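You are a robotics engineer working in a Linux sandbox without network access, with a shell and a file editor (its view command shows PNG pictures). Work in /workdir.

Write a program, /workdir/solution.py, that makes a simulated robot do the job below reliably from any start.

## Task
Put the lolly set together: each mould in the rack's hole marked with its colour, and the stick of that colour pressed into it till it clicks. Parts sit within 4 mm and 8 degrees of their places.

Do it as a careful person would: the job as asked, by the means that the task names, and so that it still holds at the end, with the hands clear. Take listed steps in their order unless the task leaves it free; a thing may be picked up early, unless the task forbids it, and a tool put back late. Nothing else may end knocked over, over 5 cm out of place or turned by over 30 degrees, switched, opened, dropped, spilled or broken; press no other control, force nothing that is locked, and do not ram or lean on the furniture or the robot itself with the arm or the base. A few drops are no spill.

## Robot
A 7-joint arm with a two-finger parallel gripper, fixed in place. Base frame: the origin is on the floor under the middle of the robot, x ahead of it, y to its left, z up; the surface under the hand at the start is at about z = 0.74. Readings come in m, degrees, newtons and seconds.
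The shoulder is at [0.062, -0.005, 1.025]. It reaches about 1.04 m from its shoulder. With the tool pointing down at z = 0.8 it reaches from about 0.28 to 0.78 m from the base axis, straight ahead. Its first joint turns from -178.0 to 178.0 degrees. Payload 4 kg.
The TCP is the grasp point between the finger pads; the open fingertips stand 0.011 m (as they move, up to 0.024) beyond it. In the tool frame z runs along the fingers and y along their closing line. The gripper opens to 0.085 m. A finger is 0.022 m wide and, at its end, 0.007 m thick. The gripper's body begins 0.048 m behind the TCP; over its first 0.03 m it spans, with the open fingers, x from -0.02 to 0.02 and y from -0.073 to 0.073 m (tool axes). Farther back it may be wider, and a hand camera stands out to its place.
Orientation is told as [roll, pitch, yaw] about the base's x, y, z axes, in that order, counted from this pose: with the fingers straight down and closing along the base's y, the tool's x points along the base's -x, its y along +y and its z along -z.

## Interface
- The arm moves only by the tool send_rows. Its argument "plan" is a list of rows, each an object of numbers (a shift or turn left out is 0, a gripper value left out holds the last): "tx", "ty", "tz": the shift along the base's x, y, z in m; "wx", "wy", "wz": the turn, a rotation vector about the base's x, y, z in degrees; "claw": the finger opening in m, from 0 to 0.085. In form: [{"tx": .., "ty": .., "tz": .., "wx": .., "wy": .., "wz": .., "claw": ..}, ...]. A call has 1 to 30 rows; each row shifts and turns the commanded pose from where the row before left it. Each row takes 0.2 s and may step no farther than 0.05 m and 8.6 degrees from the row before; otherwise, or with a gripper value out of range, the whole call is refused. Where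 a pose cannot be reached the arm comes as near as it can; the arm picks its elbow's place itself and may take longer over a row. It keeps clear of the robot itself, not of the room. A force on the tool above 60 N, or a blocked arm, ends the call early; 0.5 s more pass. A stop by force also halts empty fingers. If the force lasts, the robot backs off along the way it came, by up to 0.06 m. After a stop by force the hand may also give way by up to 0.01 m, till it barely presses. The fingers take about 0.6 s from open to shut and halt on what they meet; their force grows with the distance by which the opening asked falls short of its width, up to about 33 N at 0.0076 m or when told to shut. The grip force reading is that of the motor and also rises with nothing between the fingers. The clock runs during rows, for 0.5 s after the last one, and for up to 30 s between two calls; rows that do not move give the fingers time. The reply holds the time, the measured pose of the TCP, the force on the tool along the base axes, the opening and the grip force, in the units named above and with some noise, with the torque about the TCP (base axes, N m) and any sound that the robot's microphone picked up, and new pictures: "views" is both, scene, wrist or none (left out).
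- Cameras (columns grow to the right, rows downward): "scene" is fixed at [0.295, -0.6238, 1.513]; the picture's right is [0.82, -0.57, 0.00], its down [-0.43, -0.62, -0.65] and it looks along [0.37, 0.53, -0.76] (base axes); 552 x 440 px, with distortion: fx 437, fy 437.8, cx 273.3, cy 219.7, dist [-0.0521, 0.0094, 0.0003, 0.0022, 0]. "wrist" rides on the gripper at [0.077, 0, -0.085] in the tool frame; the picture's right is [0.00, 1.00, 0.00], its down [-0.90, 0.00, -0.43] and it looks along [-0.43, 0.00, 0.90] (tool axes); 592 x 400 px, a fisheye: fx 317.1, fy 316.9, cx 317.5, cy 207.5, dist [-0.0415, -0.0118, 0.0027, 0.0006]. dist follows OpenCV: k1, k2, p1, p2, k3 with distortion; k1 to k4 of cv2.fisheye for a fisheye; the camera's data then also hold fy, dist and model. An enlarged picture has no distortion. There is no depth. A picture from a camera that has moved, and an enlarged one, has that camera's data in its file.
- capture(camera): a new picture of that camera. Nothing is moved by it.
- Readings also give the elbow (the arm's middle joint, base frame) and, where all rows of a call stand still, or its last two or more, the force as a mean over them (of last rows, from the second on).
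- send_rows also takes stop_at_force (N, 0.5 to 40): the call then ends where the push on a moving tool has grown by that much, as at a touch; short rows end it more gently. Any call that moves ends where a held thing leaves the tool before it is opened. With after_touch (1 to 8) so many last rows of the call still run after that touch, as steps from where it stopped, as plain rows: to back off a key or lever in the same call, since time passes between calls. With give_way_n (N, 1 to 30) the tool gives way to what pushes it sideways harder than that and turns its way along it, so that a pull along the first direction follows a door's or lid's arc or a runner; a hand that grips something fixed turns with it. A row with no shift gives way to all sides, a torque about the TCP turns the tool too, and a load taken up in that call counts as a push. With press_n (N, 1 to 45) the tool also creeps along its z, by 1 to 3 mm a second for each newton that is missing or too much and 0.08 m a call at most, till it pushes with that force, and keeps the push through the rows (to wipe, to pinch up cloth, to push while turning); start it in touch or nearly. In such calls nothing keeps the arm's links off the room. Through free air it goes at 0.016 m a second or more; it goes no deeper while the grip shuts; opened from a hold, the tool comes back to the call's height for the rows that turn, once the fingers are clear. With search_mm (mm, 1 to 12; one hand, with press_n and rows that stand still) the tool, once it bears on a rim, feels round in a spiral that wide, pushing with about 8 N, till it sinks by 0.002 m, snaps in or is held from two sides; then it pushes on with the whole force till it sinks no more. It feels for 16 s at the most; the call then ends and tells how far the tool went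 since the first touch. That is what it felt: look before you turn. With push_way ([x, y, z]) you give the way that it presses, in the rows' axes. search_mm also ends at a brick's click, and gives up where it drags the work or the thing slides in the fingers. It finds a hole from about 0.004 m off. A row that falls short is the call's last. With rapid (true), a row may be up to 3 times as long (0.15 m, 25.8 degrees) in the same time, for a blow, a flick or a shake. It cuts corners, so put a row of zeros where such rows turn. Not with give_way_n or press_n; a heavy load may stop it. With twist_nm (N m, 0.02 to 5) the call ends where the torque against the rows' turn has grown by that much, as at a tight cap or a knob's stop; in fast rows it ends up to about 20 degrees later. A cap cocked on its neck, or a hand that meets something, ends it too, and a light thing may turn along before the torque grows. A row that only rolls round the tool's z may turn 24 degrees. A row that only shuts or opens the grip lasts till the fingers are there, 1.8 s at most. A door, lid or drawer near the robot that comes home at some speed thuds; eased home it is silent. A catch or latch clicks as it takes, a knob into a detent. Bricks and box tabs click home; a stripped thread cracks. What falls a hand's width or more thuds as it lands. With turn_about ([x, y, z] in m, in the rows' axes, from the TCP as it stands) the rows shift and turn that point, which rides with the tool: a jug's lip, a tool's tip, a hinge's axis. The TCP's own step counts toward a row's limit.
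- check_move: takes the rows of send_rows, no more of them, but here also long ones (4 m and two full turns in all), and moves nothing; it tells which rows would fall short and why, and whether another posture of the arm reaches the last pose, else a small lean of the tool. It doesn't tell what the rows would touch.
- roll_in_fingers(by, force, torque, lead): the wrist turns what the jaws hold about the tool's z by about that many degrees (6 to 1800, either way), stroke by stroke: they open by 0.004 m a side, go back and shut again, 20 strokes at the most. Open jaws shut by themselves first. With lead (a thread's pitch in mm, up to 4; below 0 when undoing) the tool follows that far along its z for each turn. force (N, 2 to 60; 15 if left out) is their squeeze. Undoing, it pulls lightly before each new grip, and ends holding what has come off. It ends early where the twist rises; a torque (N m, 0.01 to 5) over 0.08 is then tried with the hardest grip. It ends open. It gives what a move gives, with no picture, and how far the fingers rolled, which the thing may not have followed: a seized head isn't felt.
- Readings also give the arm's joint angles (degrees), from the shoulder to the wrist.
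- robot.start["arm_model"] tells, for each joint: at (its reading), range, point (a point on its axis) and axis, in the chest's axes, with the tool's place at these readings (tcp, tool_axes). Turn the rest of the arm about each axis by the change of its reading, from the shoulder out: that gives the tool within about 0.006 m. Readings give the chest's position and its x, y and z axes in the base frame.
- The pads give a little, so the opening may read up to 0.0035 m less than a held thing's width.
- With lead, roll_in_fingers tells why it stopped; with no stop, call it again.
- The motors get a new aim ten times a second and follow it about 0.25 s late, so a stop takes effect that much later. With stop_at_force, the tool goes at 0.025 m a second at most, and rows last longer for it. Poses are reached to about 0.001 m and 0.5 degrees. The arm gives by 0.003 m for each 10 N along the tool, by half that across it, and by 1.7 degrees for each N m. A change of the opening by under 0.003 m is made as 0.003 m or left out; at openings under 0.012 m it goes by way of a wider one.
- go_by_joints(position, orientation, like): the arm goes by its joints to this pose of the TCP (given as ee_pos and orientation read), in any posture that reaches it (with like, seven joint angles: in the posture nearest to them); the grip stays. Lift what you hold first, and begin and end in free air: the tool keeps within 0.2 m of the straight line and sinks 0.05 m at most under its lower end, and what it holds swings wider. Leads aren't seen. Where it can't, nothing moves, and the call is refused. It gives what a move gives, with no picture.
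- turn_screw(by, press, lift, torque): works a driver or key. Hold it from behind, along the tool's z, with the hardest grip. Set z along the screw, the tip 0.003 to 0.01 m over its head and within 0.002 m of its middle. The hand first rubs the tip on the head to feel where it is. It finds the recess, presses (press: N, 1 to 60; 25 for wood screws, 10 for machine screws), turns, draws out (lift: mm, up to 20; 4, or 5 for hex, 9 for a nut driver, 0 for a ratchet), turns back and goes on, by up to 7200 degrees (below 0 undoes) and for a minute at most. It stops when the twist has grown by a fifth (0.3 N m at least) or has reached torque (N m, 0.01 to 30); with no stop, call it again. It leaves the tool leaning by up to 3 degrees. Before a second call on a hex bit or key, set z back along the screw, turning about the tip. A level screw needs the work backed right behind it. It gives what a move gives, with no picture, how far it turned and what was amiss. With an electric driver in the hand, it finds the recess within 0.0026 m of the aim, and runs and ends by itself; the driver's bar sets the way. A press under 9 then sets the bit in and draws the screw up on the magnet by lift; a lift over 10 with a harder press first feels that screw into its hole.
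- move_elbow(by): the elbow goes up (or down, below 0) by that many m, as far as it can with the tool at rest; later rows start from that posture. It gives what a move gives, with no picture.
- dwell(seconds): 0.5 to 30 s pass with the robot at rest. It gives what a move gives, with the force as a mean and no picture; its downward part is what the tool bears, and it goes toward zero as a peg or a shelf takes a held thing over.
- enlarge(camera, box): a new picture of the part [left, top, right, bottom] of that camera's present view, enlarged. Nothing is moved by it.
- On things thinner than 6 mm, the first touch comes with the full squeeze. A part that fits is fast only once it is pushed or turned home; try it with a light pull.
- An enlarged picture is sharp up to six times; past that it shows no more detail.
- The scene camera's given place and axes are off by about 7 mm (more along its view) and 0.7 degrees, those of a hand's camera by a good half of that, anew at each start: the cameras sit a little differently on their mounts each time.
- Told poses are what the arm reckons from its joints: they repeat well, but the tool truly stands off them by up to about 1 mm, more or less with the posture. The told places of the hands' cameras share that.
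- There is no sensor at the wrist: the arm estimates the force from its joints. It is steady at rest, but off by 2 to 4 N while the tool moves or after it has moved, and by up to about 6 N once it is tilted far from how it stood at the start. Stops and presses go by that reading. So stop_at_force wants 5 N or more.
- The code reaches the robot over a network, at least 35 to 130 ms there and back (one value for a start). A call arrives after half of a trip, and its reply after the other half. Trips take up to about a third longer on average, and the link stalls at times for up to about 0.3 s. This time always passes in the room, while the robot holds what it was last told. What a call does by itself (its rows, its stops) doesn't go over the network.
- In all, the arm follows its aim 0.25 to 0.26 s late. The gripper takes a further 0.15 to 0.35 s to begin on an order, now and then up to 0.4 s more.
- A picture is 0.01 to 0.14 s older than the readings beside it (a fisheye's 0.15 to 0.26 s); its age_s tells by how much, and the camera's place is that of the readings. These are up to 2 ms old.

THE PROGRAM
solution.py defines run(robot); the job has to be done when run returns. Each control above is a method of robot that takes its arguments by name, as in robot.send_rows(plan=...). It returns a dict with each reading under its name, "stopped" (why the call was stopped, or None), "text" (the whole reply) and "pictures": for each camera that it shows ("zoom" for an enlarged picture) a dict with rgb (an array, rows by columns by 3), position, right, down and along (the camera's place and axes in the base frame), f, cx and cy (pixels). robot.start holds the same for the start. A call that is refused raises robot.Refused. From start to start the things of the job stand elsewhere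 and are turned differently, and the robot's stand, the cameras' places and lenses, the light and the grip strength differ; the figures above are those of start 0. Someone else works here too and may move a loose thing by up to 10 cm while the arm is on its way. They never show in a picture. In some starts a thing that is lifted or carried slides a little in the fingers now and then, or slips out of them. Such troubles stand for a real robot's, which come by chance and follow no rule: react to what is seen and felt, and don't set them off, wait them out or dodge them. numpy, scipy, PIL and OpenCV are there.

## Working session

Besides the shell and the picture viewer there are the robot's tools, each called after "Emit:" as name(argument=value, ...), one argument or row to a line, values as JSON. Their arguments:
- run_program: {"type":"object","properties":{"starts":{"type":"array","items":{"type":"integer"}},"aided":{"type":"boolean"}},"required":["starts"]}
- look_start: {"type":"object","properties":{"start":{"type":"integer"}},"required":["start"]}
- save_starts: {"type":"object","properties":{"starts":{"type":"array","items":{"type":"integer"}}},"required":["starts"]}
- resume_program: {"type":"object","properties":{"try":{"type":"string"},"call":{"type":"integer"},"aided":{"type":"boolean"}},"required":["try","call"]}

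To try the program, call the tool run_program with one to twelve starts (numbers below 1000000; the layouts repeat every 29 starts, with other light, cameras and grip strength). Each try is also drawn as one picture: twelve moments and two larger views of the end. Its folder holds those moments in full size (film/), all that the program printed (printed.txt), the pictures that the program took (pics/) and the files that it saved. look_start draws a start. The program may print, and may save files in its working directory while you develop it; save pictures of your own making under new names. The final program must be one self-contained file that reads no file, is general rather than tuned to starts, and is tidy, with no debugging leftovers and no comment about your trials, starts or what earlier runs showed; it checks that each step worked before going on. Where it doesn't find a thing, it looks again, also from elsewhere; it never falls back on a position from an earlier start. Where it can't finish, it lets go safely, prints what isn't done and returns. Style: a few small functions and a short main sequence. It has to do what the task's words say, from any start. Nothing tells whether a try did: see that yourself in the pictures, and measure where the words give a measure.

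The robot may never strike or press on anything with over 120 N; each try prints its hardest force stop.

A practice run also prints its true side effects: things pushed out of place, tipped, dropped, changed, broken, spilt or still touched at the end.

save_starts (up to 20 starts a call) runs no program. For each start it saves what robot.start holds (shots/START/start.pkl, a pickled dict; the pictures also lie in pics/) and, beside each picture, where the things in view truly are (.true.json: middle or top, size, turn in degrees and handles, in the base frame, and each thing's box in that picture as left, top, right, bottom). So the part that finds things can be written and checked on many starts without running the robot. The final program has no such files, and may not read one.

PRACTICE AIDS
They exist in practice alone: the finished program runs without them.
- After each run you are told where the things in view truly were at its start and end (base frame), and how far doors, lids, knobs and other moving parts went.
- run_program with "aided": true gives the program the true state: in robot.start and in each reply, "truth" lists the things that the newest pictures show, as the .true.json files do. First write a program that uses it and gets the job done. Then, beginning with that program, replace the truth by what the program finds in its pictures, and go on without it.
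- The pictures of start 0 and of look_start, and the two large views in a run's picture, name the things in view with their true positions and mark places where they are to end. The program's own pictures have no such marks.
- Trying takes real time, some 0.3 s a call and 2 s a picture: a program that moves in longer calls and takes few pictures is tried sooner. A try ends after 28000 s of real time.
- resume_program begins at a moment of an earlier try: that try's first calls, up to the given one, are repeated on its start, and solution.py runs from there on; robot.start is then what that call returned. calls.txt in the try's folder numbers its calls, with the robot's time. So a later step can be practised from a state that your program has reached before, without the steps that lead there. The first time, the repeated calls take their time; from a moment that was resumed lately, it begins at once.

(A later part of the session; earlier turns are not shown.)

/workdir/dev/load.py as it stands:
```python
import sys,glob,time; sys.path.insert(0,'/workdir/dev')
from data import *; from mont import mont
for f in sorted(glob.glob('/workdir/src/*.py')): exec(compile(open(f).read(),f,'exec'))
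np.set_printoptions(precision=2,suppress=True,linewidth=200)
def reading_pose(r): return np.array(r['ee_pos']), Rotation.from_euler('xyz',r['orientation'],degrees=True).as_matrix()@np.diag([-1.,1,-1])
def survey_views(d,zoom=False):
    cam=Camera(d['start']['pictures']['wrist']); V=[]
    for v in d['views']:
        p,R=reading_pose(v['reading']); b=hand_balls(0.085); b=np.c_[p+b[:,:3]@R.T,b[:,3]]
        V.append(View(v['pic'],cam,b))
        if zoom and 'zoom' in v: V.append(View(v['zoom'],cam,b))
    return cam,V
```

```bash
cd /workdir && cat src/50_joints.py src/60_plans.py
```

```text
SHOULDER = np.array([0.06, 0.0, 1.0248])
UPPER_ARM, FOREARM, HAND = 0.4208, 0.3143, 0.3095
LIMITS = np.array([175, 126, 175, 145, 175, 117, 175])
SWIVELS = np.radians(np.arange(-60, 61, 7.5))
FLANGE = np.diag([-1.0, -1.0, 1.0])
FINGERS_DOWN = np.diag([-1.0, 1.0, -1.0])


def turns(angles, i, j):
    """Rotations by these angles from axis i toward axis j."""
    matrices = np.tile(np.eye(3), (*np.shape(angles), 1, 1))
    matrices[..., i, i] = matrices[..., j, j] = np.cos(angles)
    matrices[..., j, i] = np.sin(angles)
    matrices[..., i, j] = -np.sin(angles)
    return matrices


def forward(joints):
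    """The elbow, the wrist, the TCP and the tool's axes at these joint angles."""
    q = np.moveaxis(np.radians(joints), -1, 0)
    upper = turns(q[0], 0, 1) @ turns(q[1], 2, 0)
    fore = upper @ turns(q[2], 1, 0) @ turns(q[3], 2, 0)
    axes = fore @ turns(q[4], 1, 0) @ turns(q[5], 2, 0) @ turns(q[6], 1, 0) @ FLANGE
    elbow = SHOULDER + UPPER_ARM * upper[..., 2]
    wrist = elbow + FOREARM * fore[..., 2]
    return elbow, wrist, wrist + HAND * axes[..., 2], axes


def postures(tcps, axes):
    """The joint angles that bring the tool to each place: for each, one row per branch and swivel of the elbow."""
    to_wrist = (tcps - HAND * axes[:, 2] - SHOULDER)[:, None]
    span = np.linalg.norm(to_wrist, axis=-1, keepdims=True)
    if span.max() > UPPER_ARM + FOREARM - 0.002 or span.min() < 0.24:
        return None
    line = to_wrist / span
    top = unit(UP - line * line[..., 2:])
    along = (span ** 2 + UPPER_ARM ** 2 - FOREARM ** 2) / (2 * span)
    elbow = along * line + np.sqrt(UPPER_ARM ** 2 - along ** 2) * (np.c_[np.cos(SWIVELS)] * top + np.c_[np.sin(SWIVELS)] * np.cross(line, top))
    branches = []
    for lean in (1, -1):
        q1, q2 = np.arctan2(lean * elbow[..., 1], lean * elbow[..., 0]), lean * np.arccos(elbow[..., 2] / UPPER_ARM)
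        upper = turns(q1, 0, 1) @ turns(q2, 2, 0)
        fore = np.einsum("...ji,...j->...i", upper, to_wrist - elbow) / FOREARM
        q3, q4 = -np.arctan2(fore[..., 1], fore[..., 0]), np.arccos(fore[..., 2])
        hand = np.swapaxes(upper @ turns(q3, 1, 0) @ turns(q4, 2, 0), -1, -2) @ axes @ FLANGE
        for bend in (1, -1):
            q5, q6 = -np.arctan2(bend * hand[..., 1, 2], bend * hand[..., 0, 2]), bend * np.arccos(np.clip(hand[..., 2, 2], -1, 1))
            branches.append(np.stack([q1, q2, q3, q4, q5, q6, -np.arctan2(bend * hand[..., 2, 1], -bend * hand[..., 2, 0])], -1))
    return np.degrees(np.concatenate(branches, axis=1))


def easiest_posture(tcps, axes, coming_from):
    """The cost and the joint angles (a row for each place) of the easiest way to follow a line of places."""
    joints = postures(np.array(tcps), axes)
    if joints is None:
        return np.inf, None
    slack = np.minimum((LIMITS - np.abs(joints)).min(-1), np.minimum(np.abs(joints[..., 5]) - 8, joints[..., 3] - 8)).min(0)
    cost = (10 / np.maximum(slack, 1)) ** 2 + np.tile(SWIVELS, 4) ** 2 + np.abs(joints[0] - coming_from).max(-1) / 300
    cost += (np.abs(joints[..., 2]).max(0) / 120) ** 2 + (np.ptp(joints, axis=0).max(-1) / 60) ** 4
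    cost += 0.7 * (joints[0, :, 5] * coming_from[5] < 0)
    cost[slack < 3] = np.inf
    return cost.min(), joints[:, cost.argmin()]


def steer(joints, tcps):
    """These rows of joint angles, with the shoulder and the elbow changed to bring the TCP to these places."""
    for _ in range(6):
        now = forward(joints)[2]
        slopes = np.stack([forward(joints + e)[2] - now for e in np.eye(7)[:4]], -1)
        steps = np.linalg.solve(np.swapaxes(slopes, 1, 2) @ slopes + 1e-6 * np.eye(4), np.swapaxes(slopes, 1, 2) @ (tcps - now)[..., None])
        joints = np.clip(joints + np.pad(np.clip(steps[..., 0], -12, 12), ((0, 0), (0, 3))), 3 - LIMITS, LIMITS - 3)
    return joints


def paths(start, goal):
    """Joint angles from a start to a goal: the straight way, then ever wider ones with the TCP on a low arch."""
    yield 0, np.array([start, goal])
    shares = np.linspace(0, 1, int(np.abs(goal - start).max() / 35) + 4)[1:-1, None]
    ends = forward(np.array([start, goal]))[2] - SHOULDER
    polar = np.c_[np.hypot(ends[:, 0], ends[:, 1]), np.arctan2(ends[:, 1], ends[:, 0]), ends[:, 2]]
    arch, dice = np.sqrt(np.sin(np.pi * shares)), np.random.default_rng(0)
    for size in np.linspace(0, 1, 200):
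        bulge = np.r_[dice.normal(size=2) * 0.15 * size, dice.uniform(0, 0.04 + 0.25 * size)]
        reach, bearing, height = (polar[0] + shares * (polar[1] - polar[0]) + arch * bulge).T
        joints = start + shares * (goal - start) + arch * dice.normal(size=7) * size * [0, 0, 30, 0, 50, 50, 50]
        yield size, np.vstack([start, steer(joints, SHOULDER + reach[:, None] * heading(bearing) + np.outer(height, UP)), goal])
SAFE_HEIGHT = 0.84  # above any loose part on the table

Grip = namedtuple("Grip", "part width opening cost")  # the part as it lies in the tool's axes
Stance = namedtuple("Stance", "cost tcp axes empty loaded joints")  # the ways out without and with the part
Move = namedtuple("Move", "cost grip take put goal")  # the stances at a part and at its goal


class Scene:
    """What is known of the things on the table."""

    def __init__(self):
        self.rack, self.drainer, self.leaflet = self.fixtures = make_rack(), make_drainer(), make_leaflet()
        self.stands = self.rack, self.drainer
        self.parts, self.clutter, self.clicked = {}, [], set()
        self.spots, self.table, self.room = [], None, None
        self.tries, self.alarms = Counter(), 0

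    def solids(self, *but):
        return [b for f in self.fixtures for b in f.boxes()] + self.clutter + [p for n, p in self.parts.items() if n not in but]

    def mark_bounds(self):
        """The table reaches at least as far as the things on it, and no wall stands between them and the robot."""
        self.spots += [p.centre for p in self.parts.values()] + [f.world(f.edges[:, :3]) for f in self.fixtures if f.pose is not None]
        robot = SHOULDER + 0.3 * heading(np.arange(12) * np.pi / 6)
        self.table, self.room = (ConvexHull(np.vstack(points)[:, :2]).equations for points in (self.spots, self.spots + [robot]))

    def home(self, part):
        """The part as it stands in the finished set."""
        spot, mould = self.rack.world(self.rack.holes[COLOURS.index(part.colour)]), self.twin(part)
        if part.kind == "stick" and mould and self.is_home(mould):
            spot = mould.centre
        return part.at([*spot[:2], SEAT[part.kind]], -UP)

    def is_home(self, part):
        return part.near(self.home(part), 0.012, 10)

    def twin(self, part):
        """The other part of the same colour, if its place is known."""
        return next((p for p in self.parts.values() if p.colour == part.colour and p.kind != part.kind), None)

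    def is_free(self, place):
        """Whether no part of another colour is where this one is to go."""
        others = [p for p in self.parts.values() if p.colour != place.colour]
        return gaps(np.vstack(place.rings(12)), 0, others).min() > 0.002

    def can_fit(self, part):
        """Whether a part's place in the set is ready for it."""
        mould = self.twin(part)
        return self.is_free(self.home(part)) and (part.kind == "mould" or bool(mould and self.is_home(mould)))

    def left_to_do(self):
        done = [n for n, p in self.parts.items() if self.is_home(p) and (p.kind == "mould" or p.colour in self.clicked)]
        return [name for kind, colour in product(PROFILES, COLOURS) if (name := f"{colour} {kind}") not in done]


def beyond(bounds, points):
    """How far the points lie outside a convex area."""
    return np.zeros(points.shape[:-1]) if bounds is None else (points[..., :2] @ bounds[:, :2].T + bounds[:, 2]).max(-1)


def gaps(points, radii, solids):
    """The gap from each ball to the nearest solid, up to 0.03 m."""
    radii, gap = np.broadcast_to(radii, points.shape[:-1]), np.full(points.shape[:-1], 0.03)
    low, high = points.reshape(-1, 3).min(0) - 0.08, points.reshape(-1, 3).max(0) + 0.08
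    for solid in solids:
        middle, reach = solid.extent()
        if np.all((middle + reach > low) & (middle - reach < high)):
            near = np.all(np.abs(points - middle) < reach + radii[..., None] + 0.03, axis=-1)
            gap[near] = np.minimum(gap[near], solid.distance(points[near]) - radii[near])
    return gap


def risk(gap):
    return np.where(gap > 0.0012, (0.004 / np.maximum(gap, 0.0012)) ** 2, np.inf)


def hand_gaps(opening, tcps, axes, solids):
    """The hand's least gap to the solids and to the table at each pose, with more to spare away from the fingers."""
    balls = hand_balls(opening)
    radii = balls[:, 3] + 0.07 * np.clip(-0.02 - balls[:, 2], 0, 0.15)
    points = tcps[..., None, :] + balls[:, :3] @ np.swapaxes(axes, -1, -2)
    return gaps(points, radii, solids).min(-1), (points[..., 2] - radii).min(-1) - TABLE


def between(corners, step):
    """Points along the straight lines from corner to corner."""
    return np.vstack([corners[:1]] + [np.linspace(a, b, int(np.abs(b - a).max() / step) + 2)[1:] for a, b in zip(corners, corners[1:])])


def frames(axis, rolls=0.0):
    return np.column_stack([*across(axis), axis]) @ turns(rolls, 0, 1)


@lru_cache
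def grips(kind, to_fit):
    """The ways to hold a kind of part. Those `to_fit` leave it free to go into its place."""
    if kind == "mould":
        spots, slants = [(-0.030, 0.015, 0.0385), (-0.027, 0.008, 0.0385)], (0, 12, 24, 36, 48, 60, 75) + (() if to_fit else (90, 120, 150, 180))
    else:
        spots, slants = [(-0.029, 0.011, 0.016), (-0.0295, 0.004, 0.016), (-0.037, 0.003, 0.016)], (0, 15, 30, 45, 55, 62, 70, 78)
        if not to_fit:
            spots += [(-0.012, 0.008, 0.047), (0.018, 0.007, 0.008), (0.036, 0.007, 0.008)]
            slants = (0, 30, 45, 60, 75, 90, 105, 115, 130, 145, 160, 175)
    ways = []
    for (place, depth, width), slant in product(spots, np.radians(sorted({s * side for s in slants for side in (1, -1)}))):
        axis = np.array([np.sin(slant), 0, np.cos(slant)])
        ways.append((Part("", kind, (fingertip(width) - depth) * UP - place * axis, axis), width, 0.7 * (abs(place) > 0.035)))
    if kind == "stick" and not to_fit:  # the flange, pinched by its faces
        pinches = [(0.010, 0.0105, 0.0102), (0.0215, -0.002, 0.0102), (0.029, -0.008, 0.0033)]
        for (x, z, width), left, side in product(pinches, (1, -1), (1, -1)):
            centre = [x * left, (0.0137 - width / 2) * side, fingertip(width) + z]
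            ways.append((Part("", kind, centre, [0, side, 0]), width, 0.01 / width))
    found = []
    for part, width, extra in ways:
        cost = extra + risk(hand_gaps(width + 0.014, np.outer(np.arange(0, -0.06, -0.01), UP), np.eye(3), [part])[0].min())
        found += [Grip(part, width, width + spare, cost + tight) for spare, tight in ((0.024, 0), (0.011, 0.8)) if np.isfinite(cost)]
    return found


def ways_out(grip, part, tcp, axes, solids):
    """Ways to lift a part, each as a cost and corners: straight up, or first drawn out from under something."""
    points = np.vstack(part.rings(12))
    top = (SAFE_HEIGHT - min(points[:, 2].min(), tcp[2] - 0.025)) * UP
    ways = [[0 * UP, top]]
    if part.axis[2] > -0.8:
        ways += [[0 * UP, 0.002 * UP + slide, top + slide] for far in (0.02, 0.035, 0.055, 0.08) for slide in far * heading(np.arange(12) * np.pi / 6)]
    least = np.minimum(gaps(points, 0, solids).min(), 0.003) - 0.0007
    for way in ways:
        shifts = between(np.array(way), 0.006)
        if part.axis[2] <= -0.8 or gaps(points + shifts[:, None], 0, solids).min() >= least:
            cost = risk(hand_gaps(grip.width, tcp + shifts[::2], axes, solids)[0].min())
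            if np.isfinite(cost):
                yield cost + 0.3 * (len(way) - 2), tcp + np.array(way)


def stance(scene, grip, part, coming_from, loaded_first=False):
    """The best pose of the hand round a part that it holds with this grip, and the ways from there; or None."""
    solids = scene.solids(part.name)
    axes = frames(part.axis, np.radians(np.arange(0, 360, 12))) @ frames(grip.part.axis).T
    tcps = part.centre - axes @ grip.part.centre
    wrists = tcps - HAND * axes[..., 2]
    keep = (axes[:, 2, 2] < -0.15) & (beyond(scene.room, wrists) < 0.08) & (np.linalg.norm(wrists - SHOULDER, axis=1) < UPPER_ARM + FOREARM)
    floors = hand_gaps(grip.width, tcps, axes, [])[1]
    keep &= floors > 0.002
    if keep.any():
        keep[keep] = np.isfinite(risk(hand_gaps(grip.opening, tcps[keep], axes[keep], solids)[0]))
    options = []
    for tcp, tool, floor in zip(tcps[keep], axes[keep], floors[keep]):
        rise = max(SAFE_HEIGHT - TABLE - floor, 0.06)
        for length in (min(rise / -tool[2, 2], 0.11), 0.04, 0.02):
            back = -length * tool[:, 2]
            empty = tcp + np.array([0 * UP, back, back + (rise - back[2]) * UP])
            ease = easiest_posture([tcp + rise * UP, tcp] if loaded_first else empty[::-1], tool, coming_from)[0]
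            if np.isfinite(ease):
                cost = risk(hand_gaps(grip.opening, between(empty, 0.012), tool, solids)[0].min()) + 0.5 * risk(floor) + tool[2, 2] + 1
                options.append((cost + ease - length, cost, tcp, tool, empty))
                if cost + ease < 4:
                    break
    best = None
    for bound, cost, tcp, tool, empty in sorted(options, key=lambda option: option[0])[:6]:
        if bound >= (best.cost - 0.1 if best else np.inf):
            break
        for lift, loaded in islice(ways_out(grip, part, tcp, tool, solids), 4):
            line = [*loaded[::-1], *empty[1:]] if loaded_first else [*empty[::-1], *loaded[1:]]
            ease, joints = easiest_posture(line, tool, coming_from)
            if cost + lift + ease < (best.cost if best else np.inf) and arm_gap(joints, solids) > 0.02:
                best = Stance(cost + lift + ease, tcp, tool, empty, loaded, joints)
            if len(loaded) == 2:
                break
    return best


def follow(old, part, to):
    """A stance, carried along with its part to a pose nearby."""
    turn = spin(np.cross(part.axis, to.axis))
    tcp = to.centre + turn @ (old.tcp - part.centre)
    return old._replace(tcp=tcp, axes=turn @ old.axes, empty=old.empty - old.tcp + tcp, loaded=old.loaded - old.tcp + tcp)


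def arm_gap(joints, solids):
    elbow, wrist = forward(joints)[:2]
    points = np.linspace(elbow, wrist, 7)
    return min(gaps(points, 0.05, solids).min(), points[..., 2].min() - TABLE - 0.1)


def holds(scene, part, to_fit, joints):
    """The best ways to take a part where it is, each as a cost, a grip and a stance. A grip tried before costs more."""
    found = [(grip.cost + take.cost + 1.5 * scene.tries[part.name, grip.part], grip, take)
             for grip in grips(part.kind, to_fit) if (take := stance(scene, grip, part, joints))]
    return sorted(found, key=lambda hold: hold[0])[:12]


def plan_move(scene, part, to_fit, joints):
    """The cheapest move of a part to its place in the set, or else to where it can be gripped anew; or None."""
    best, options = None, holds(scene, part, to_fit, joints)
    goals = [(0, scene.home(part))] if to_fit or not options else beds(scene, part, joints)
    for (cost, grip, take), (extra, goal) in product(options, goals):
        if cost + extra < (best.cost - 0.5 if best else np.inf):
            put = stance(scene, grip, goal, take.joints[-1], loaded_first=True)
            if put and cost + extra + put.cost < (best.cost if best else np.inf):
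                best = Move(cost + extra + put.cost, grip, take, put, goal)
    return best


def best_move(scene, parts, joints):
    """An easy move of one of these parts: straight to its place if one can go there with room to spare."""
    moves = []
    for to_fit, easy, enough in ((True, 6, 9), (False, 11, np.inf)):
        for part in parts:
            if (scene.can_fit(part) or not to_fit) and (move := plan_move(scene, part, to_fit, joints)):
                moves.append(move._replace(cost=move.cost + (0 if to_fit else scene.tries[part.name])))
                if moves[-1].cost < easy:
                    return moves[-1]
        if moves and min(move.cost for move in moves) < enough:
            return min(moves, key=lambda move: move.cost)
    return None


def next_move(scene, tcp, joints):
    """What to do next: the moulds, then the sticks, and if neither can be done, clear away what hems them in."""
    loose = [p for n, p in scene.parts.items() if n in scene.left_to_do() and scene.tries[n] < 8]
    loose.sort(key=lambda p: np.linalg.norm(p.centre - tcp) + 0.1 * scene.tries[p.name])
    moulds = [p for p in loose if p.kind == "mould"]
    sticks = [p for p in loose if p.kind == "stick" and scene.can_fit(p)]
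    spots = [q.centre for p in moulds + sticks for q in (p, scene.home(p))]
    others = [p for p in loose if p not in moulds + sticks and any(np.linalg.norm(p.centre - spot) < 0.12 for spot in spots)]
    return best_move(scene, moulds, joints) or best_move(scene, sticks, joints) or best_move(scene, others, joints)


def free_spots(scene, part):
    """Places on the table with room round them, each with a cost."""
    line = np.arange(-0.7, 0.71, 0.02)
    spots = np.stack([*np.meshgrid(line, line), np.full((len(line),) * 2, TABLE + 0.03)], -1).reshape(-1, 3)
    spots = spots[beyond(scene.table, spots) < 0.02]
    reach = np.linalg.norm((spots - SHOULDER)[:, :2], axis=1)
    room = np.min([solid.distance(spots) for solid in scene.solids(part.name)], axis=0)
    costs = (0.06 / np.clip(room, 0.01, 0.1)) ** 2 + 8 * (reach - 0.45) ** 2 + 0.5 * np.linalg.norm(spots - part.centre, axis=1)
    costs[(room < 0.06) | (reach < 0.28)] = np.inf
    while np.isfinite(costs.min()):
        spot = spots[costs.argmin()]
        yield costs.min(), spot
        costs[np.linalg.norm(spots - spot, axis=1) < 0.08] = np.inf


def beds(scene, part, joints):
    """Poses in which to put a part down for a new grip, each with a cost that includes getting it to its place."""
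    poses = []
    for cost, spot in islice(free_spots(scene, part), 8):
        outward = unit((spot - SHOULDER) * [1, 1, 0])
        ways = [(abs(abs(turn) - 75) / 40, spin(np.radians(turn) * UP) @ outward + SLOPE[part.kind] * UP) for turn in (-75, 75, -55, 55, -100, 100)]
        poses += [(cost + more, part.at(spot, axis).resting()) for more, axis in ways + [(0, -UP)] * (part.kind == "mould")]
    if part.kind == "stick" and scene.drainer.pose is not None:
        poses += [(5, part.at(hole - 0.0035 * UP, -UP)) for hole in scene.drainer.world(scene.drainer.holes)]
    onward = [(g.cost + s.cost, g) for g in grips(part.kind, True) if g.cost < 1.2 and (s := stance(scene, g, scene.home(part), joints, True))]
    onward.sort(key=lambda pair: pair[0])
    found = []
    for cost, bed in sorted(poses, key=lambda pair: pair[0]):
        if sum(total < 10 for total, _ in found) < 10 and scene.is_free(bed):
            found.append((cost + next((more + s.cost for more, g in onward if (s := stance(scene, g, bed, joints))), 20), bed))
    return sorted(found, key=lambda pair: pair[0])[:12]


def route(scene, start, goal, opening, held=None, floor=SAFE_HEIGHT):
    """Joint angles to pass through so that the arm keeps clear of everything, with its load low over the table; or None."""
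    solids = scene.solids() + [Box([*SHOULDER[:2], 0.85], [0.06, 0.06, 0.25])]
    load = np.vstack(held.rings(8)) if held else np.zeros((1, 3))

    def margins(joints):
        _, wrist, tcps, axes = forward(joints)
        points = tcps[:, None] + load @ np.swapaxes(axes, -1, -2)
        gap, height = hand_gaps(opening, tcps, axes, solids)
        return np.array([min(gap.min(), gaps(points, 0, solids).min(), arm_gap(joints, solids[:-1])),
                         min(height.min() + TABLE, points[..., 2].min()), -beyond(scene.room, np.vstack([wrist, tcps])).max(),
                         -beyond(scene.table, tcps).max() * bool(held), -tcps[:, 2].max() * bool(held)])

    least = np.minimum([0.02, floor, -0.08, -0.02, 0], margins(np.array([start, goal])) - [0.003, 0.004, 0.01, 0.01, 0.05])
    leeway = np.array([0, 0, 0, 0.2, 0.3])
    for size, corners in paths(start, goal):
        if corners[:, 3].min() > 5 and all(np.all(margins(between(corners, step)) >= least - size * leeway) for step in (12, 2.5)):
            return between(corners, 60)[1:]
    return None
```

```bash
cd /workdir && cat src/70_arm.py src/80_survey.py src/85_checks.py
```

```text
CAMERA = np.array([0.077, 0.0, -0.085])  # in the tool's axes
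OPEN = 0.085


class Setback(Exception):
    """A step did not go as planned, so what is known of the table is in doubt."""


class Arm:
    """The robot's moves and pictures. `grip` tells what the hand holds and how."""

    def __init__(self, robot, scene):
        self.robot, self.scene, self.camera = robot, scene, Camera(robot.start["pictures"]["wrist"])
        self.grip, self.opening, self.clicked = None, OPEN, False
        self.note(robot.start)

    def held(self):
        return self.grip and self.grip.part.moved(self.tcp, self.axes)

    def note(self, reading):
        self.reading, self.tcp, self.joints = reading, np.array(reading["ee_pos"]), np.array(reading["joint angles"])
        self.axes = Rotation.from_euler("xyz", reading["orientation"], degrees=True).as_matrix() @ FINGERS_DOWN
        self.width = reading["gripper_width"]
        self.clicked |= bool(self.grip and self.grip.part.kind == "stick" and re.search(r"heard:.*(snap|click)", reading["text"]))
        log("   >", reading["time_s"], self.tcp, reading["orientation"], "F", reading["wrist_force"], "w", self.width, reading["gripper_force"], self.joints.round(0), extra(reading))  #D
        if self.grip and self.width < 0.35 * self.grip.width:
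            name, self.grip = self.grip.part.name, None
            raise Setback(f"the {name} slipped out of the fingers")
        return reading["stopped"]

    def send(self, rows, **options):
        log("  rows", len(rows), options)  #D
        try:
            return self.note(self.robot.send_rows(plan=rows, **options))
        except self.robot.Refused as refusal:
            raise Setback(f"a move was refused: {refusal}")

    def claw(self, opening):
        if opening != self.opening:
            self.opening = opening
            self.send([{"claw": opening}])

    def glide(self, corners, axes=None, step=0.02, **options):
        """Go in straight lines through these places. Gives why it stopped early, if it did."""
        shifts = np.diff(between(np.array([self.tcp, *corners]), step), axis=0)
        turn = Rotation.from_matrix((self.axes if axes is None else axes) @ self.axes.T).as_rotvec(degrees=True)
        split = int(np.linalg.norm(turn) / len(shifts) / 6) + 1
        rows = [dict(zip(("tx", "ty", "tz", "wx", "wy", "wz"), map(float, np.r_[shift, turn / len(shifts)] / split)))
                for shift in shifts for _ in range(split)]
        for first in range(0, len(rows), 30):
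            if stopped := self.send(rows[first:first + 30], **options):
                return stopped
        return None

    def rise(self):
        """Lift the hand and what it holds straight up above the loose parts."""
        lowest = TABLE + hand_gaps(round(self.width, 3), self.tcp, self.axes, [])[1]
        if self.grip:
            lowest = min(lowest, np.vstack(self.held().rings())[:, 2].min())
        if lowest < SAFE_HEIGHT - 0.003:
            self.glide([self.tcp + (SAFE_HEIGHT - lowest) * UP], step=0.005, stop_at_force=15)

    def travel(self, goal, floor=SAFE_HEIGHT):
        """Go by the joints to a posture, round everything in the way. Tells whether there was a way."""
        stops = route(self.scene, self.joints, goal, round(self.width, 3), self.grip and self.grip.part, floor)
        if stops is None: log("NOROUTE", goal)  #D
        return stops is not None and all(self.swing(joints) for joints in stops)

    def swing(self, joints, halvings=2):
        """Go straight to these joint angles, in shorter steps if that is refused. Tells whether it got there."""
        tcp, axes = forward(joints)[2:]
        orientation = Rotation.from_matrix(axes @ FINGERS_DOWN).as_euler("xyz", degrees=True)
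        log("  go", joints.round(0))  #D
        try:
            reading = self.robot.go_by_joints(position=tcp.tolist(), orientation=orientation.tolist(), like=joints.tolist())
        except self.robot.Refused:
            log("REFUSED", halvings, self.joints.round(0), joints.round(0), bool(self.grip))  #D
            return halvings > 0 and all(self.swing(stop, halvings - 1) for stop in ((self.joints + joints) / 2, joints))
        if stopped := self.note(reading):
            raise Setback(f"the arm stopped on its way: {stopped}")
        return True

    def view(self):
        """A picture from the hand at rest."""
        self.send([{"tz": 0.0}], views="wrist")
        balls = hand_balls(round(self.width, 3))
        view = View(self.reading["pictures"]["wrist"], self.camera, np.c_[self.tcp + balls[:, :3] @ self.axes.T, balls[:, 3]])
        keep(self, view)  #D
        return view

    def look(self, target, lean, distance, turn=0, floor=SAFE_HEIGHT + 0.03):
        """A list of one view of a place, at about `lean` degrees from straight down and `turn` degrees from outward.
        It is empty where the arm can't get there."""
        level = spin(np.radians(turn) * UP) @ unit((target - SHOULDER) * [1, 1, 0])
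        for more, farther in product((0, 8, -8, 16, -16, 25, -25, 35), (0, 0.05, 0.12)):
            sight, ahead = (np.sin(a) * level - np.cos(a) * UP for a in np.radians([lean + more, lean + more + 12]))
            side = np.cross(UP, -level)
            axes = np.column_stack([np.cross(side, ahead), side, ahead])
            tcp = target - (distance + farther) * sight - axes @ CAMERA
            cost, joints = easiest_posture([tcp], axes, self.joints)
            gap, height = hand_gaps(OPEN, tcp, axes, self.scene.solids())
            if cost < 3 and gap > 0.025 and TABLE + height > floor + 0.01 and beyond(self.scene.room, tcp - HAND * ahead) < 0.08:
                return [self.view()] if self.travel(joints[0], floor) else []
        return []
def table_bearing(picture):
    """The direction in which the coloured things lie, by the scene camera."""
    view = View(picture, Camera(picture))
    spots = view.on_level(np.argwhere(sum(view.masks.values()) > 0.5)[:, ::-1], 0.78) - SHOULDER
    spots = spots[np.abs(np.hypot(spots[:, 0], spots[:, 1]) - 0.6) < 0.3]
    return np.median(np.arctan2(spots[:, 1], spots[:, 0])) if len(spots) else 0.0


def fan(arm, bearing, offsets, reach, lean, distance, floor=0.9):
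    """Views of the table at some distance from the shoulder, in directions so many degrees off a bearing."""
    order = 1 if np.arctan2(*(arm.tcp - SHOULDER)[1::-1]) < bearing else -1
    targets = [(SHOULDER + reach * heading(bearing + order * np.radians(d))) * [1, 1, 0] + 0.77 * UP for d in offsets]
    return [view for target in targets for view in arm.look(target, lean, distance, floor=floor)]


def locate(fixture, views, finder, least, turn=False):
    """Confirm a fixture's pose, or else find it anew. Tells whether at least that share of its edges was met."""
    old, mount = fixture.pose, views[0].camera.mount
    for anew in (False, True):
        fixture.pose = finder(fixture, views)[0] if anew else old
        if fixture.pose is not None:
            share = fit_fixtures([fixture], views, turn=turn)[0]
            log("locate", anew, fixture.pose, share)  #D
            if share > least:
                return True
            views[0].camera.mount = mount
    fixture.pose = old
    return False


def survey_fixtures(arm, scene):
    """Look over the table, and find the rack, the leaflet and the drainer. Gives the views."""
    first = scene.room is None
    bearing = table_bearing(arm.robot.start["pictures"]["scene"]) if first else np.arctan2(*(scene.rack.pose - SHOULDER)[1::-1])
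    high = 1.03 if first else 0.9
    views = fan(arm, bearing, (-33, 0, 33), 0.52, 12, 0.46, high) or [arm.view()]
    if first:
        shares = fit_fingers(views, arm.tcp, arm.axes)
        log("fingers", shares, arm.camera.mount)  #D
    if not locate(scene.rack, views, find_by_marks, 0.4, turn=first):
        views += fan(arm, bearing, (-70, -35, 0, 35, 70), 0.62, 25, 0.46, high)
        if not locate(scene.rack, views, find_by_marks, 0.3, turn=first):
            raise Setback("the rack is not to be seen")
    out = scene.rack.pose[:2] - SHOULDER[:2]
    bearing, reach = np.arctan2(out[1], out[0]), np.linalg.norm(out)
    for offsets in ([0], [-25, 25]) if scene.leaflet.pose is None else ():
        views += fan(arm, bearing, offsets, reach + 0.16, 33, 0.52, high)
        if locate(scene.leaflet, views, find_by_marks, 0.25):
            break
    for lean in (-6, 20):
        views += fan(arm, bearing, (-30, 0, 30), reach - 0.02, lean, 0.36)
        if locate(scene.drainer, views, partial(find_by_edges, middle=scene.rack.pose[:2] - 0.1 * unit(out)), 0.45):
            break
    shares = fit_fixtures([f for f in scene.fixtures if f.pose is not None], views, turn=first)
    log("fixtures", shares, [f.pose for f in scene.fixtures], arm.camera.mount)  #D
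    return views


def find_colour(scene, colour, expected, views):
    """The parts of one colour: where they are expected, if the views bear that out, or else wherever they are."""
    found = []
    for part in expected:
        windows = windows_on(views, part.centre, colour, scene.stands, next((p for p in expected if p is not part), None))
        if colour in scene.clicked:
            part.match, part.shown = agreement(part, windows)
            found += [part] if part.match > 0.5 else []
        elif (seen := settle(part, windows)).match > 0.75 and seen.shown > 0.4:
            found.append(seen)
    missing = [kind for kind in PROFILES if kind not in [p.kind for p in found]]
    return found + (find_parts(scene, colour, views, missing, *found) if missing else [])


def more_views(arm, scene, unsure):
    """Batches of views: of the parts that were poorly seen, under the drainer, and all over the table."""
    bearing = np.arctan2(*(scene.rack.pose - SHOULDER)[1::-1])
    for turn in (0, 70, -70):
        yield [view for part in unsure() for view in arm.look(part.centre, 35, 0.27, turn)]
    if scene.drainer.pose is not None:
        yield [view for hole in scene.drainer.world(scene.drainer.holes[1::2]) for view in arm.look(hole - 0.04 * UP, 45, 0.27)]
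    for offsets, reach, lean in (((-50, 0, 50), 0.3, -15), ((-35, 0, 35), 0.75, 20), ((-100, -65, 65, 100), 0.5, 12)):
        yield fan(arm, bearing, offsets, reach, lean, 0.42)


def survey(arm, scene):
    """Find everything afresh, looking from more places till every part is plainly seen."""
    seated = {name for name, part in scene.parts.items() if scene.is_home(part)}
    views, found = survey_fixtures(arm, scene), {}
    for name in sorted(seated):
        scene.parts[name] = scene.home(scene.parts[name])
    expected = list(scene.parts.values())

    def unsure():
        return [p for p in found.values() if (p.match < 0.75 or p.shown < 0.8) and not (p.name in seated and scene.is_home(p))]

    for batch in chain([views], more_views(arm, scene, unsure)):
        views = views if batch is views else views + batch
        sure = Counter(p.colour for p in found.values() if p not in unsure())
        for colour in (c for c in COLOURS if batch and sure[c] < len(PROFILES)):
            for part in find_colour(scene, colour, [p for p in expected if p.colour == colour], views):
                log("found", part.name, part.centre, part.axis, (part.match, part.shown))  #D
                found[part.name] = part
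        scene.parts = {name: part for name, part in found.items() if part.match > 0.45}
        scene.mark_bounds()
        if len(found) == len(COLOURS) * len(PROFILES) and not unsure():
            break
    scene.clicked -= {p.colour for p in scene.parts.values() if not scene.is_home(p)}
    scene.clutter = scene.clutter or [Clutter(views, scene.solids())]
def alarm(scene, what):
    scene.alarms += 1
    raise Setback(f"{what} is not where it was")


def check_colours(arm, scene, view):
    """A Setback if the view shows a colour near the hand where no part or label is known to be."""
    origin = view.place()[0]
    known = [(part, 0.008) for part in scene.parts.values()] + [(arm.held(), 0.025)] * bool(arm.grip)
    for colour in COLOURS:
        pixels = np.argwhere(view.masks[colour] * view.open > 0.6)[::4, ::-1]
        if len(pixels):
            rays, spots = view.rays(pixels), view.on_level(pixels, 0.775)
            stray = np.linalg.norm((spots - arm.tcp)[:, :2], axis=1) < 0.2
            for patch in (p for f in scene.fixtures for p in f.patches(colour)):
                stray &= np.isinf(Box(patch.middle, patch.half + 0.005, patch.axes).hit(origin, rays))
            for part, slack in ((p, s) for p, s in known if p.colour == colour):
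                depths = np.linalg.norm(part.centre - origin) + np.arange(-0.05, 0.051, 0.004)
                stray &= part.distance(origin + depths[:, None, None] * rays).min(0) > slack
            area = 4 * np.sum((np.linalg.norm(spots[stray] - origin, axis=1) / view.focal[0]) ** 2)
            if area > 0.00005: log("stray", colour, round(area * 1e6))  #D
            if area > 0.0003 * 1.5 ** scene.alarms:
                alarm(scene, f"something {colour}")


def check_stands(scene, view):
    """Refit the rack and the drainer where the view looks down on enough of them; a Setback if one was moved."""
    for stand in (s for s in scene.stands if s.pose is not None):
        old, points = stand.pose, stand.world(stand.edges[:, :3])
        rays = points - view.place()[0]
        shown = view.sample(view.open, view.project(points)) > 0.99
        if np.mean(shown & (unit(rays)[:, 2] < -0.7) & (np.linalg.norm(rays, axis=1) < 0.4)) > 0.4:
            share = fit_fixtures([stand], [view], (0.004, 0.001))[0]
            shift = np.linalg.norm(stand.world(stand.edges[:, :3]) - points, axis=1)[shown].mean()
            log("fixture", "rack" if stand is scene.rack else "drainer", (shown.mean(), share, shift * 1000), (stand.pose - old) * [1000, 1000, 57])  #D
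            stand.pose = stand.pose if share > 0.35 and shift < 0.005 else old
            if (share < 0.2 or share > 0.5 and shift >= 0.005) and scene.alarms < 3:
                alarm(scene, "the rack" if stand is scene.rack else "the drainer")


def find_again(scene, part, view):
    """A part's pose by one view. A low view tells little of a shift along its line of sight."""
    windows = windows_on([view], part.centre, part.colour, scene.stands, scene.twin(part))
    seen = settle(part, windows)
    log("sight", part.name, (seen.centre - part.centre) * 1000, seen.centre, seen.axis, (seen.match, seen.shown))  #D
    if seen.shown < 0.2:
        return part
    if seen.match < 0.75:
        others = find_parts(scene, part.colour, [view], [part.kind], scene.twin(part))
        seen = max([seen] + others, key=lambda p: p.match * (p.shown > 0.2))
        log("searched", seen.centre, seen.axis, (seen.match, seen.shown))  #D
    if seen.match < 0.65:
        raise Setback(f"the {part.name} is not where it was")
    ray, shift = unit(part.centre - view.place()[0]), seen.centre - part.centre
    if ray[2] > -0.7 and abs(shift @ (level := unit(ray * [1, 1, 0])) * ray[2]) < 0.004:
        return seen.at(seen.centre - (shift @ level) * level, seen.axis)
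    return seen


def sight(arm, scene, part):
    """Look at a part and what is round it. Gives its pose, or None if it has shifted: that is seen to from above."""
    view = arm.view()
    scene.parts[part.name] = seen = find_again(scene, part, view)
    check_stands(scene, view)
    check_colours(arm, scene, view)
    if seen.near(part, 0.007, 10):
        return seen
    for view in arm.look(seen.centre, 15, 0.27) if unit(seen.centre - view.place()[0])[2] > -0.8 else ():
        scene.parts[part.name] = find_again(scene, seen, view)
    return None


def sight_in_hand(arm, scene, view):
    """Update how the held part lies in the fingers. A large slide or swing needs a clearly better match."""
    part, pads = arm.held(), arm.tcp + 0.015 * arm.axes[:, 2]
    windows, best = windows_on([view], part.centre, part.colour, scene.stands, scene.twin(part)), (0.4, part)
    for doubt, swing in ((1, 0), (3, 0), (3, -20), (3, 20), (3, -45), (3, 45)):
        if best[0] < 0.85:
            turn = spin(np.radians(swing) * arm.axes[:, 1])
            seen = refine(part.moved(pads - turn @ pads, turn), windows,
                          doubt * np.array([0.0015, 0.00035, 0.0015]), doubt * np.array([1, 2, 1]), arm.axes)
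            best = max(best, (agreement(seen, windows)[0] - 0.03 * (doubt - 1) - 0.002 * abs(swing), seen), key=lambda pair: pair[0])
    old = arm.grip.part  #D
    arm.grip = arm.grip._replace(part=best[1].moved(-arm.tcp @ arm.axes, arm.axes.T))
    log("inhand", old.centre * 1000, arm.grip.part.centre * 1000, old.axis, arm.grip.part.axis, (best[0], agreement(best[1], windows)[1]), "world", best[1].centre, best[1].axis)  #D
```

```bash
cd /workdir && cat src/90_job.py; cat dev/ev.py; cat dev/t13.py; cat dev/vv.py
```

```text
def grasp(arm, scene, move):
    """Look at a part, bring the fingers round it and shut them. Gives the stance, or None if the plan no longer holds."""
    part, grip = scene.parts[move.goal.name], move.grip
    arm.claw(grip.opening)
    if not arm.travel(move.take.joints[0]) or not (seen := sight(arm, scene, part)):
        return None
    take = follow(move.take, part, seen)
    arm.glide(take.empty[::-1], take.axes, 0.005, stop_at_force=10)
    if np.linalg.norm(arm.tcp - take.tcp) > 0.003:
        arm.glide(take.empty[1:] if arm.tcp[2] < take.empty[1, 2] else take.empty[2:])
        raise Setback(f"the fingers met something at the {part.name}")
    arm.claw(0.0)
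    if not 0.5 * grip.width < arm.width < grip.width + 0.005:
        let_go(arm, grip, take)
        raise Setback(f"the fingers did not get the {part.name}")
    arm.grip, arm.clicked = grip._replace(part=part.at(grip.part.centre, grip.part.axis)), False
    del scene.parts[part.name]
    return take


def let_go(arm, grip, hold):
    arm.grip = None
    arm.claw(grip.opening)
    arm.glide(hold.empty[1:] + arm.tcp - hold.tcp)


def lift(arm, hold):
    """Tells whether the held part came free."""
    return not arm.glide(hold.loaded[1:], hold.axes, 0.005, stop_at_force=15)


def lower(arm, put):
    """Lower the held part by touch. Tells whether it came to bear about where it should."""
    arm.glide(put.loaded[-1:], put.axes)
    touched = (arm.glide([*put.loaded[-2:0:-1], put.tcp + 0.01 * UP], put.axes, 0.005, stop_at_force=8)
               or arm.glide([put.tcp - 0.01 * UP], put.axes, 0.0015, stop_at_force=7))
    log("lowered", (arm.tcp - put.tcp) * 1000, bool(touched), arm.clicked)  #D
    return bool(touched) and np.linalg.norm(arm.tcp - put.tcp) < 0.022


def press_home(arm):
    """Press the held stick down into its mould. Tells whether it clicked."""
    for force in (25, 40):
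        if not arm.clicked:
            arm.send([{"tz": 0.0}] * 10, press_n=force, push_way=[0, 0, -1], search_mm=4)
    return arm.clicked


def bring(arm, scene, put, goal):
    """Carry the held part to above its goal and look. Gives the stance that suits how it now lies in the fingers."""
    if not arm.travel(put.joints[0]):
        raise Setback(f"there is no way to carry the {goal.name}")
    view = arm.view()
    sight_in_hand(arm, scene, view)
    check_stands(scene, view)
    check_colours(arm, scene, view)
    goal = scene.home(goal) if scene.is_home(goal) else goal
    arriving = arm.grip.part.moved(put.tcp, put.axes)
    if arriving.near(goal, 0.012, 12):
        return follow(put, arriving, goal)
    anew = stance(scene, arm.grip, goal, arm.joints, loaded_first=True)
    log("ANEW", bool(anew))  #D
    if anew and arm.travel(anew.joints[0]):
        return anew
    if anew or scene.is_home(goal):
        raise Setback(f"the {goal.name} has turned in the fingers")
    return put


def place(arm, scene, move):
    """Set the held part at its goal, a stick in its mould with a click. Gives the stance there."""
    put, to_click = move.put, move.goal.kind == "stick" and scene.is_home(move.goal)
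    for _ in range(2):
        put = bring(arm, scene, put, move.goal)
        if lower(arm, put) and (not to_click or press_home(arm)) or to_click and arm.clicked:
            return put
        lift(arm, put)
    raise Setback(f"the {move.goal.name} did not go into its place")


def transfer(arm, scene, move, take):
    """Lift the gripped part and place it. If that fails, it goes back where it was. Gives the stance at the goal."""
    if not lift(arm, take):
        arm.glide([take.tcp], step=0.005, stop_at_force=8)
        let_go(arm, move.grip, take)
        raise Setback(f"the {move.goal.name} did not come free")
    try:
        return place(arm, scene, move)
    except Setback:
        if arm.grip and arm.travel(take.joints[-1]):
            lower(arm, take)
            let_go(arm, move.grip, take)
        raise


def carry_out(arm, scene, move):
    """Move one part and check the result. A stick that stands loose in its mould is only pressed."""
    part = scene.parts[move.goal.name]
    scene.tries.update([part.name, (part.name, move.grip.part)])
    log("TAKE", part.name, scene.is_home(move.goal), (move.cost,), move.grip.part.centre * 1000, move.grip.part.axis, move.grip.opening, move.take.axes[:, 2], len(move.take.loaded), "to", move.goal.centre, arm.reading["time_s"])  #D
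    if hold := grasp(arm, scene, move):
        if not (scene.is_home(part) and press_home(arm)):
            hold = transfer(arm, scene, move, hold)
        scene.parts[part.name] = scene.home(part) if arm.clicked else move.goal
        scene.clicked |= {part.colour} if arm.clicked else set()
        let_go(arm, move.grip, hold)
        if not arm.clicked:
            sight(arm, scene, move.goal)


def clear_hand(arm):
    """Set down anything that is still held, and raise the open hand."""
    if grip := arm.grip:
        arm.grip = None
        arm.glide([[*arm.tcp[:2], TABLE]], step=0.005, stop_at_force=7)
        arm.claw(grip.opening)
    arm.rise()
    arm.claw(OPEN)


def work(arm, scene):
    """Make every move that can be made. Tells whether there was one."""
    moves = 0
    while move := next_move(scene, arm.tcp, arm.joints):
        if arm.reading["time_s"] > LIMIT: return False  #D
        carry_out(arm, scene, move)
        moves += 1
    return moves > 0


def run(robot):
    scene = Scene()
    arm = Arm(robot, scene)
    for _ in range(10):
        if arm.reading["time_s"] > LIMIT: break  #D
        try:
            clear_hand(arm)
            survey(arm, scene)
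            if not work(arm, scene):
                break
        except Setback as setback:
            log("SETBACK", setback, arm.reading["time_s"])  #D
            print(f"Looking again, as {setback}.")
    clear_hand(arm)
    left = scene.left_to_do()
    print(f"Not done: {', '.join(left)}." if left else "The lolly set is put together.")
"""compact event list: ev.py RUNPREFIX [all]"""
import sys,glob,re,numpy as np
for run in sorted(glob.glob('/workdir/runs/'+sys.argv[1]+'*')):
    out=[]; n=0
    for l in open(run+'/log.txt'):
        x=[float(v) for v in re.findall(r'-?\d+\.?\d*',l)]; w=l.split()
        if l.startswith('  view'): n=int(w[1])
        elif w[0]=='TAKE':
            mould=w[2]=='mould'; b=np.degrees(np.arctan2(x[4],x[6]))
            out.append(f"|{'' if w[3]=='True' else 'RE-'}{w[1][:2]}{w[2][0]}"+('' if mould and abs(b)<30 else f"{b:.0f}" if abs(x[5])<.5 else 'F')+('S' if x[11]>2 else ''))
        elif w[0]=='lowered':
            if abs(x[2])>3.5 or 'False' in w[-2]: out.append(f"z{x[2]:.0f}"+('n' if w[-2]=='False' else ''))
        elif w[0]=='SETBACK': out.append(f"<<{' '.join(w[1:])} v{n}>>")
        elif w[0] in('ANEW','NOROUTE','REFUSED','searched'): out.append(w[0]+(w[1][0] if w[0]=='ANEW' else '')+f"v{n}")
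        elif w[0]=='stray' and x[0]>150: out.append(f"stray{x[0]:.0f}v{n}")
        elif 'press_n' in l: out.append('P')
    print(run.split('start')[-1],f'v{n}',' '.join(out).replace(' |','|'))
"""replay recorded views through the checks; and a survey on old survey data"""
from cases import *
from win import fake
import load as L, vv
def one(c):
    k,run,n,name,t,T=c; d,v,S,held=loadview(run,n); fix(S,T); a=fake(d,S); out=[]; L.log=lambda *x:out.append(x) if x[0] in('stray','fixture') else None; tc=np.array(t['centre']); msg=''
    try:
        if k=='s':
            if name not in S.parts or held or (name.endswith('stick') and S.is_home(S.parts[name])): return
            S.parts[name]=q=find_again(S,S.parts[name],v); e=np.linalg.norm(q.centre-tc)*1e3
        else:
            sight_in_hand(a,S,v); e=np.linalg.norm(a.held().centre-tc)*1e3
        check_stands(S,v); check_colours(a,S,v)
    except Setback as s: msg=str(s); e=0
    odd=[x for x in out if x[0]=='stray' or x[2][1]<.6 or x[2][2]>3]
    if e>3 or msg or odd: return f"{run[-3:]} {n} {k} {name} e{e:.1f} {msg} {[(x[1],np.round(x[2],2)) for x in odd]}"
def sv(k):
    d=old_survey(k); cam,V=survey_views(d); S=Scene(); L.log=lambda *x:None
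    class A: pass
    a=A(); a.robot=A(); a.robot.start=d['start']; a.camera=cam; a.tcp,a.axes=reading_pose(d['views'][2]['reading']); it=iter(V); n=[0]
    def look(*x,**k): n[0]+=1; return list(islice(it,1))
    a.look=look; t=time.time(); survey(a,S); r=f"{k} parts {len(S.parts)} looks {n[0]}/{len(V)} {time.time()-t:.0f}s"
    it=iter(V); n[0]=0; t=time.time(); survey(a,S); return r+f" again {len(S.parts)} looks {n[0]} {time.time()-t:.0f}s"
if __name__=='__main__':
    from multiprocessing import Pool
    for l in Pool(2).imap(one,cases('014',42)):
        if l: print(l)
    for l in Pool(2).imap(sv,[0,6]): print(l)
"""vv.py RUNDIR n n n ... : montage of kept views with overlays"""
from load import *
def loadview(run,n):
    d=pickle.load(open(f'{run}/view{n:03}.pkl','rb')); cam=Camera.__new__(Camera); cam.mount,cam.cast=d['mount'],d['cast']
    b=hand_balls(round(d['width'],3)); v=View(d['pic'],cam,np.c_[d['tcp']+b[:,:3]@d['axes'].T,b[:,3]]); S=Scene()
    for f,p in zip(S.fixtures,d['poses']): f.pose=p
    for p in d['parts']: p=Part(*p); S.parts[p.name]=p
    held=Part(*d['held']).moved(d['tcp'],d['axes']) if d['held'] else None
    return d,v,S,held
if __name__=='__main__':
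    run=glob.glob('runs/'+sys.argv[1]+'*')[0]; ims=[]
    for n in map(int,sys.argv[2:]):
        d,v,S,held=loadview(run,n); im=v.picture['rgb'][...,::-1].copy()
        cs,_=cv2.findContours((v.open>0).astype(np.uint8),cv2.RETR_LIST,cv2.CHAIN_APPROX_NONE); cv2.drawContours(im,cs,-1,(255,128,0),1)
        P=[f.world(f.edges[:,:3]) for f in S.fixtures if f.pose is not None]
        for u in v.project(np.vstack(P)) if P else []: cv2.circle(im,(int(round(u[0])),int(round(u[1]))),0,(0,0,255),-1)
        for p in list(S.parts.values())+([held] if held else []):
            for r in p.rings(): cv2.polylines(im,[cv2.convexHull(np.round(v.project(r)).astype(np.int32))],True,(255,255,255),1)
        cv2.putText(im,str(n),(3,15),0,.5,(0,255,255)); ims.append(im)
    mont(ims,min(3,len(ims)),'dev/a.png')
```

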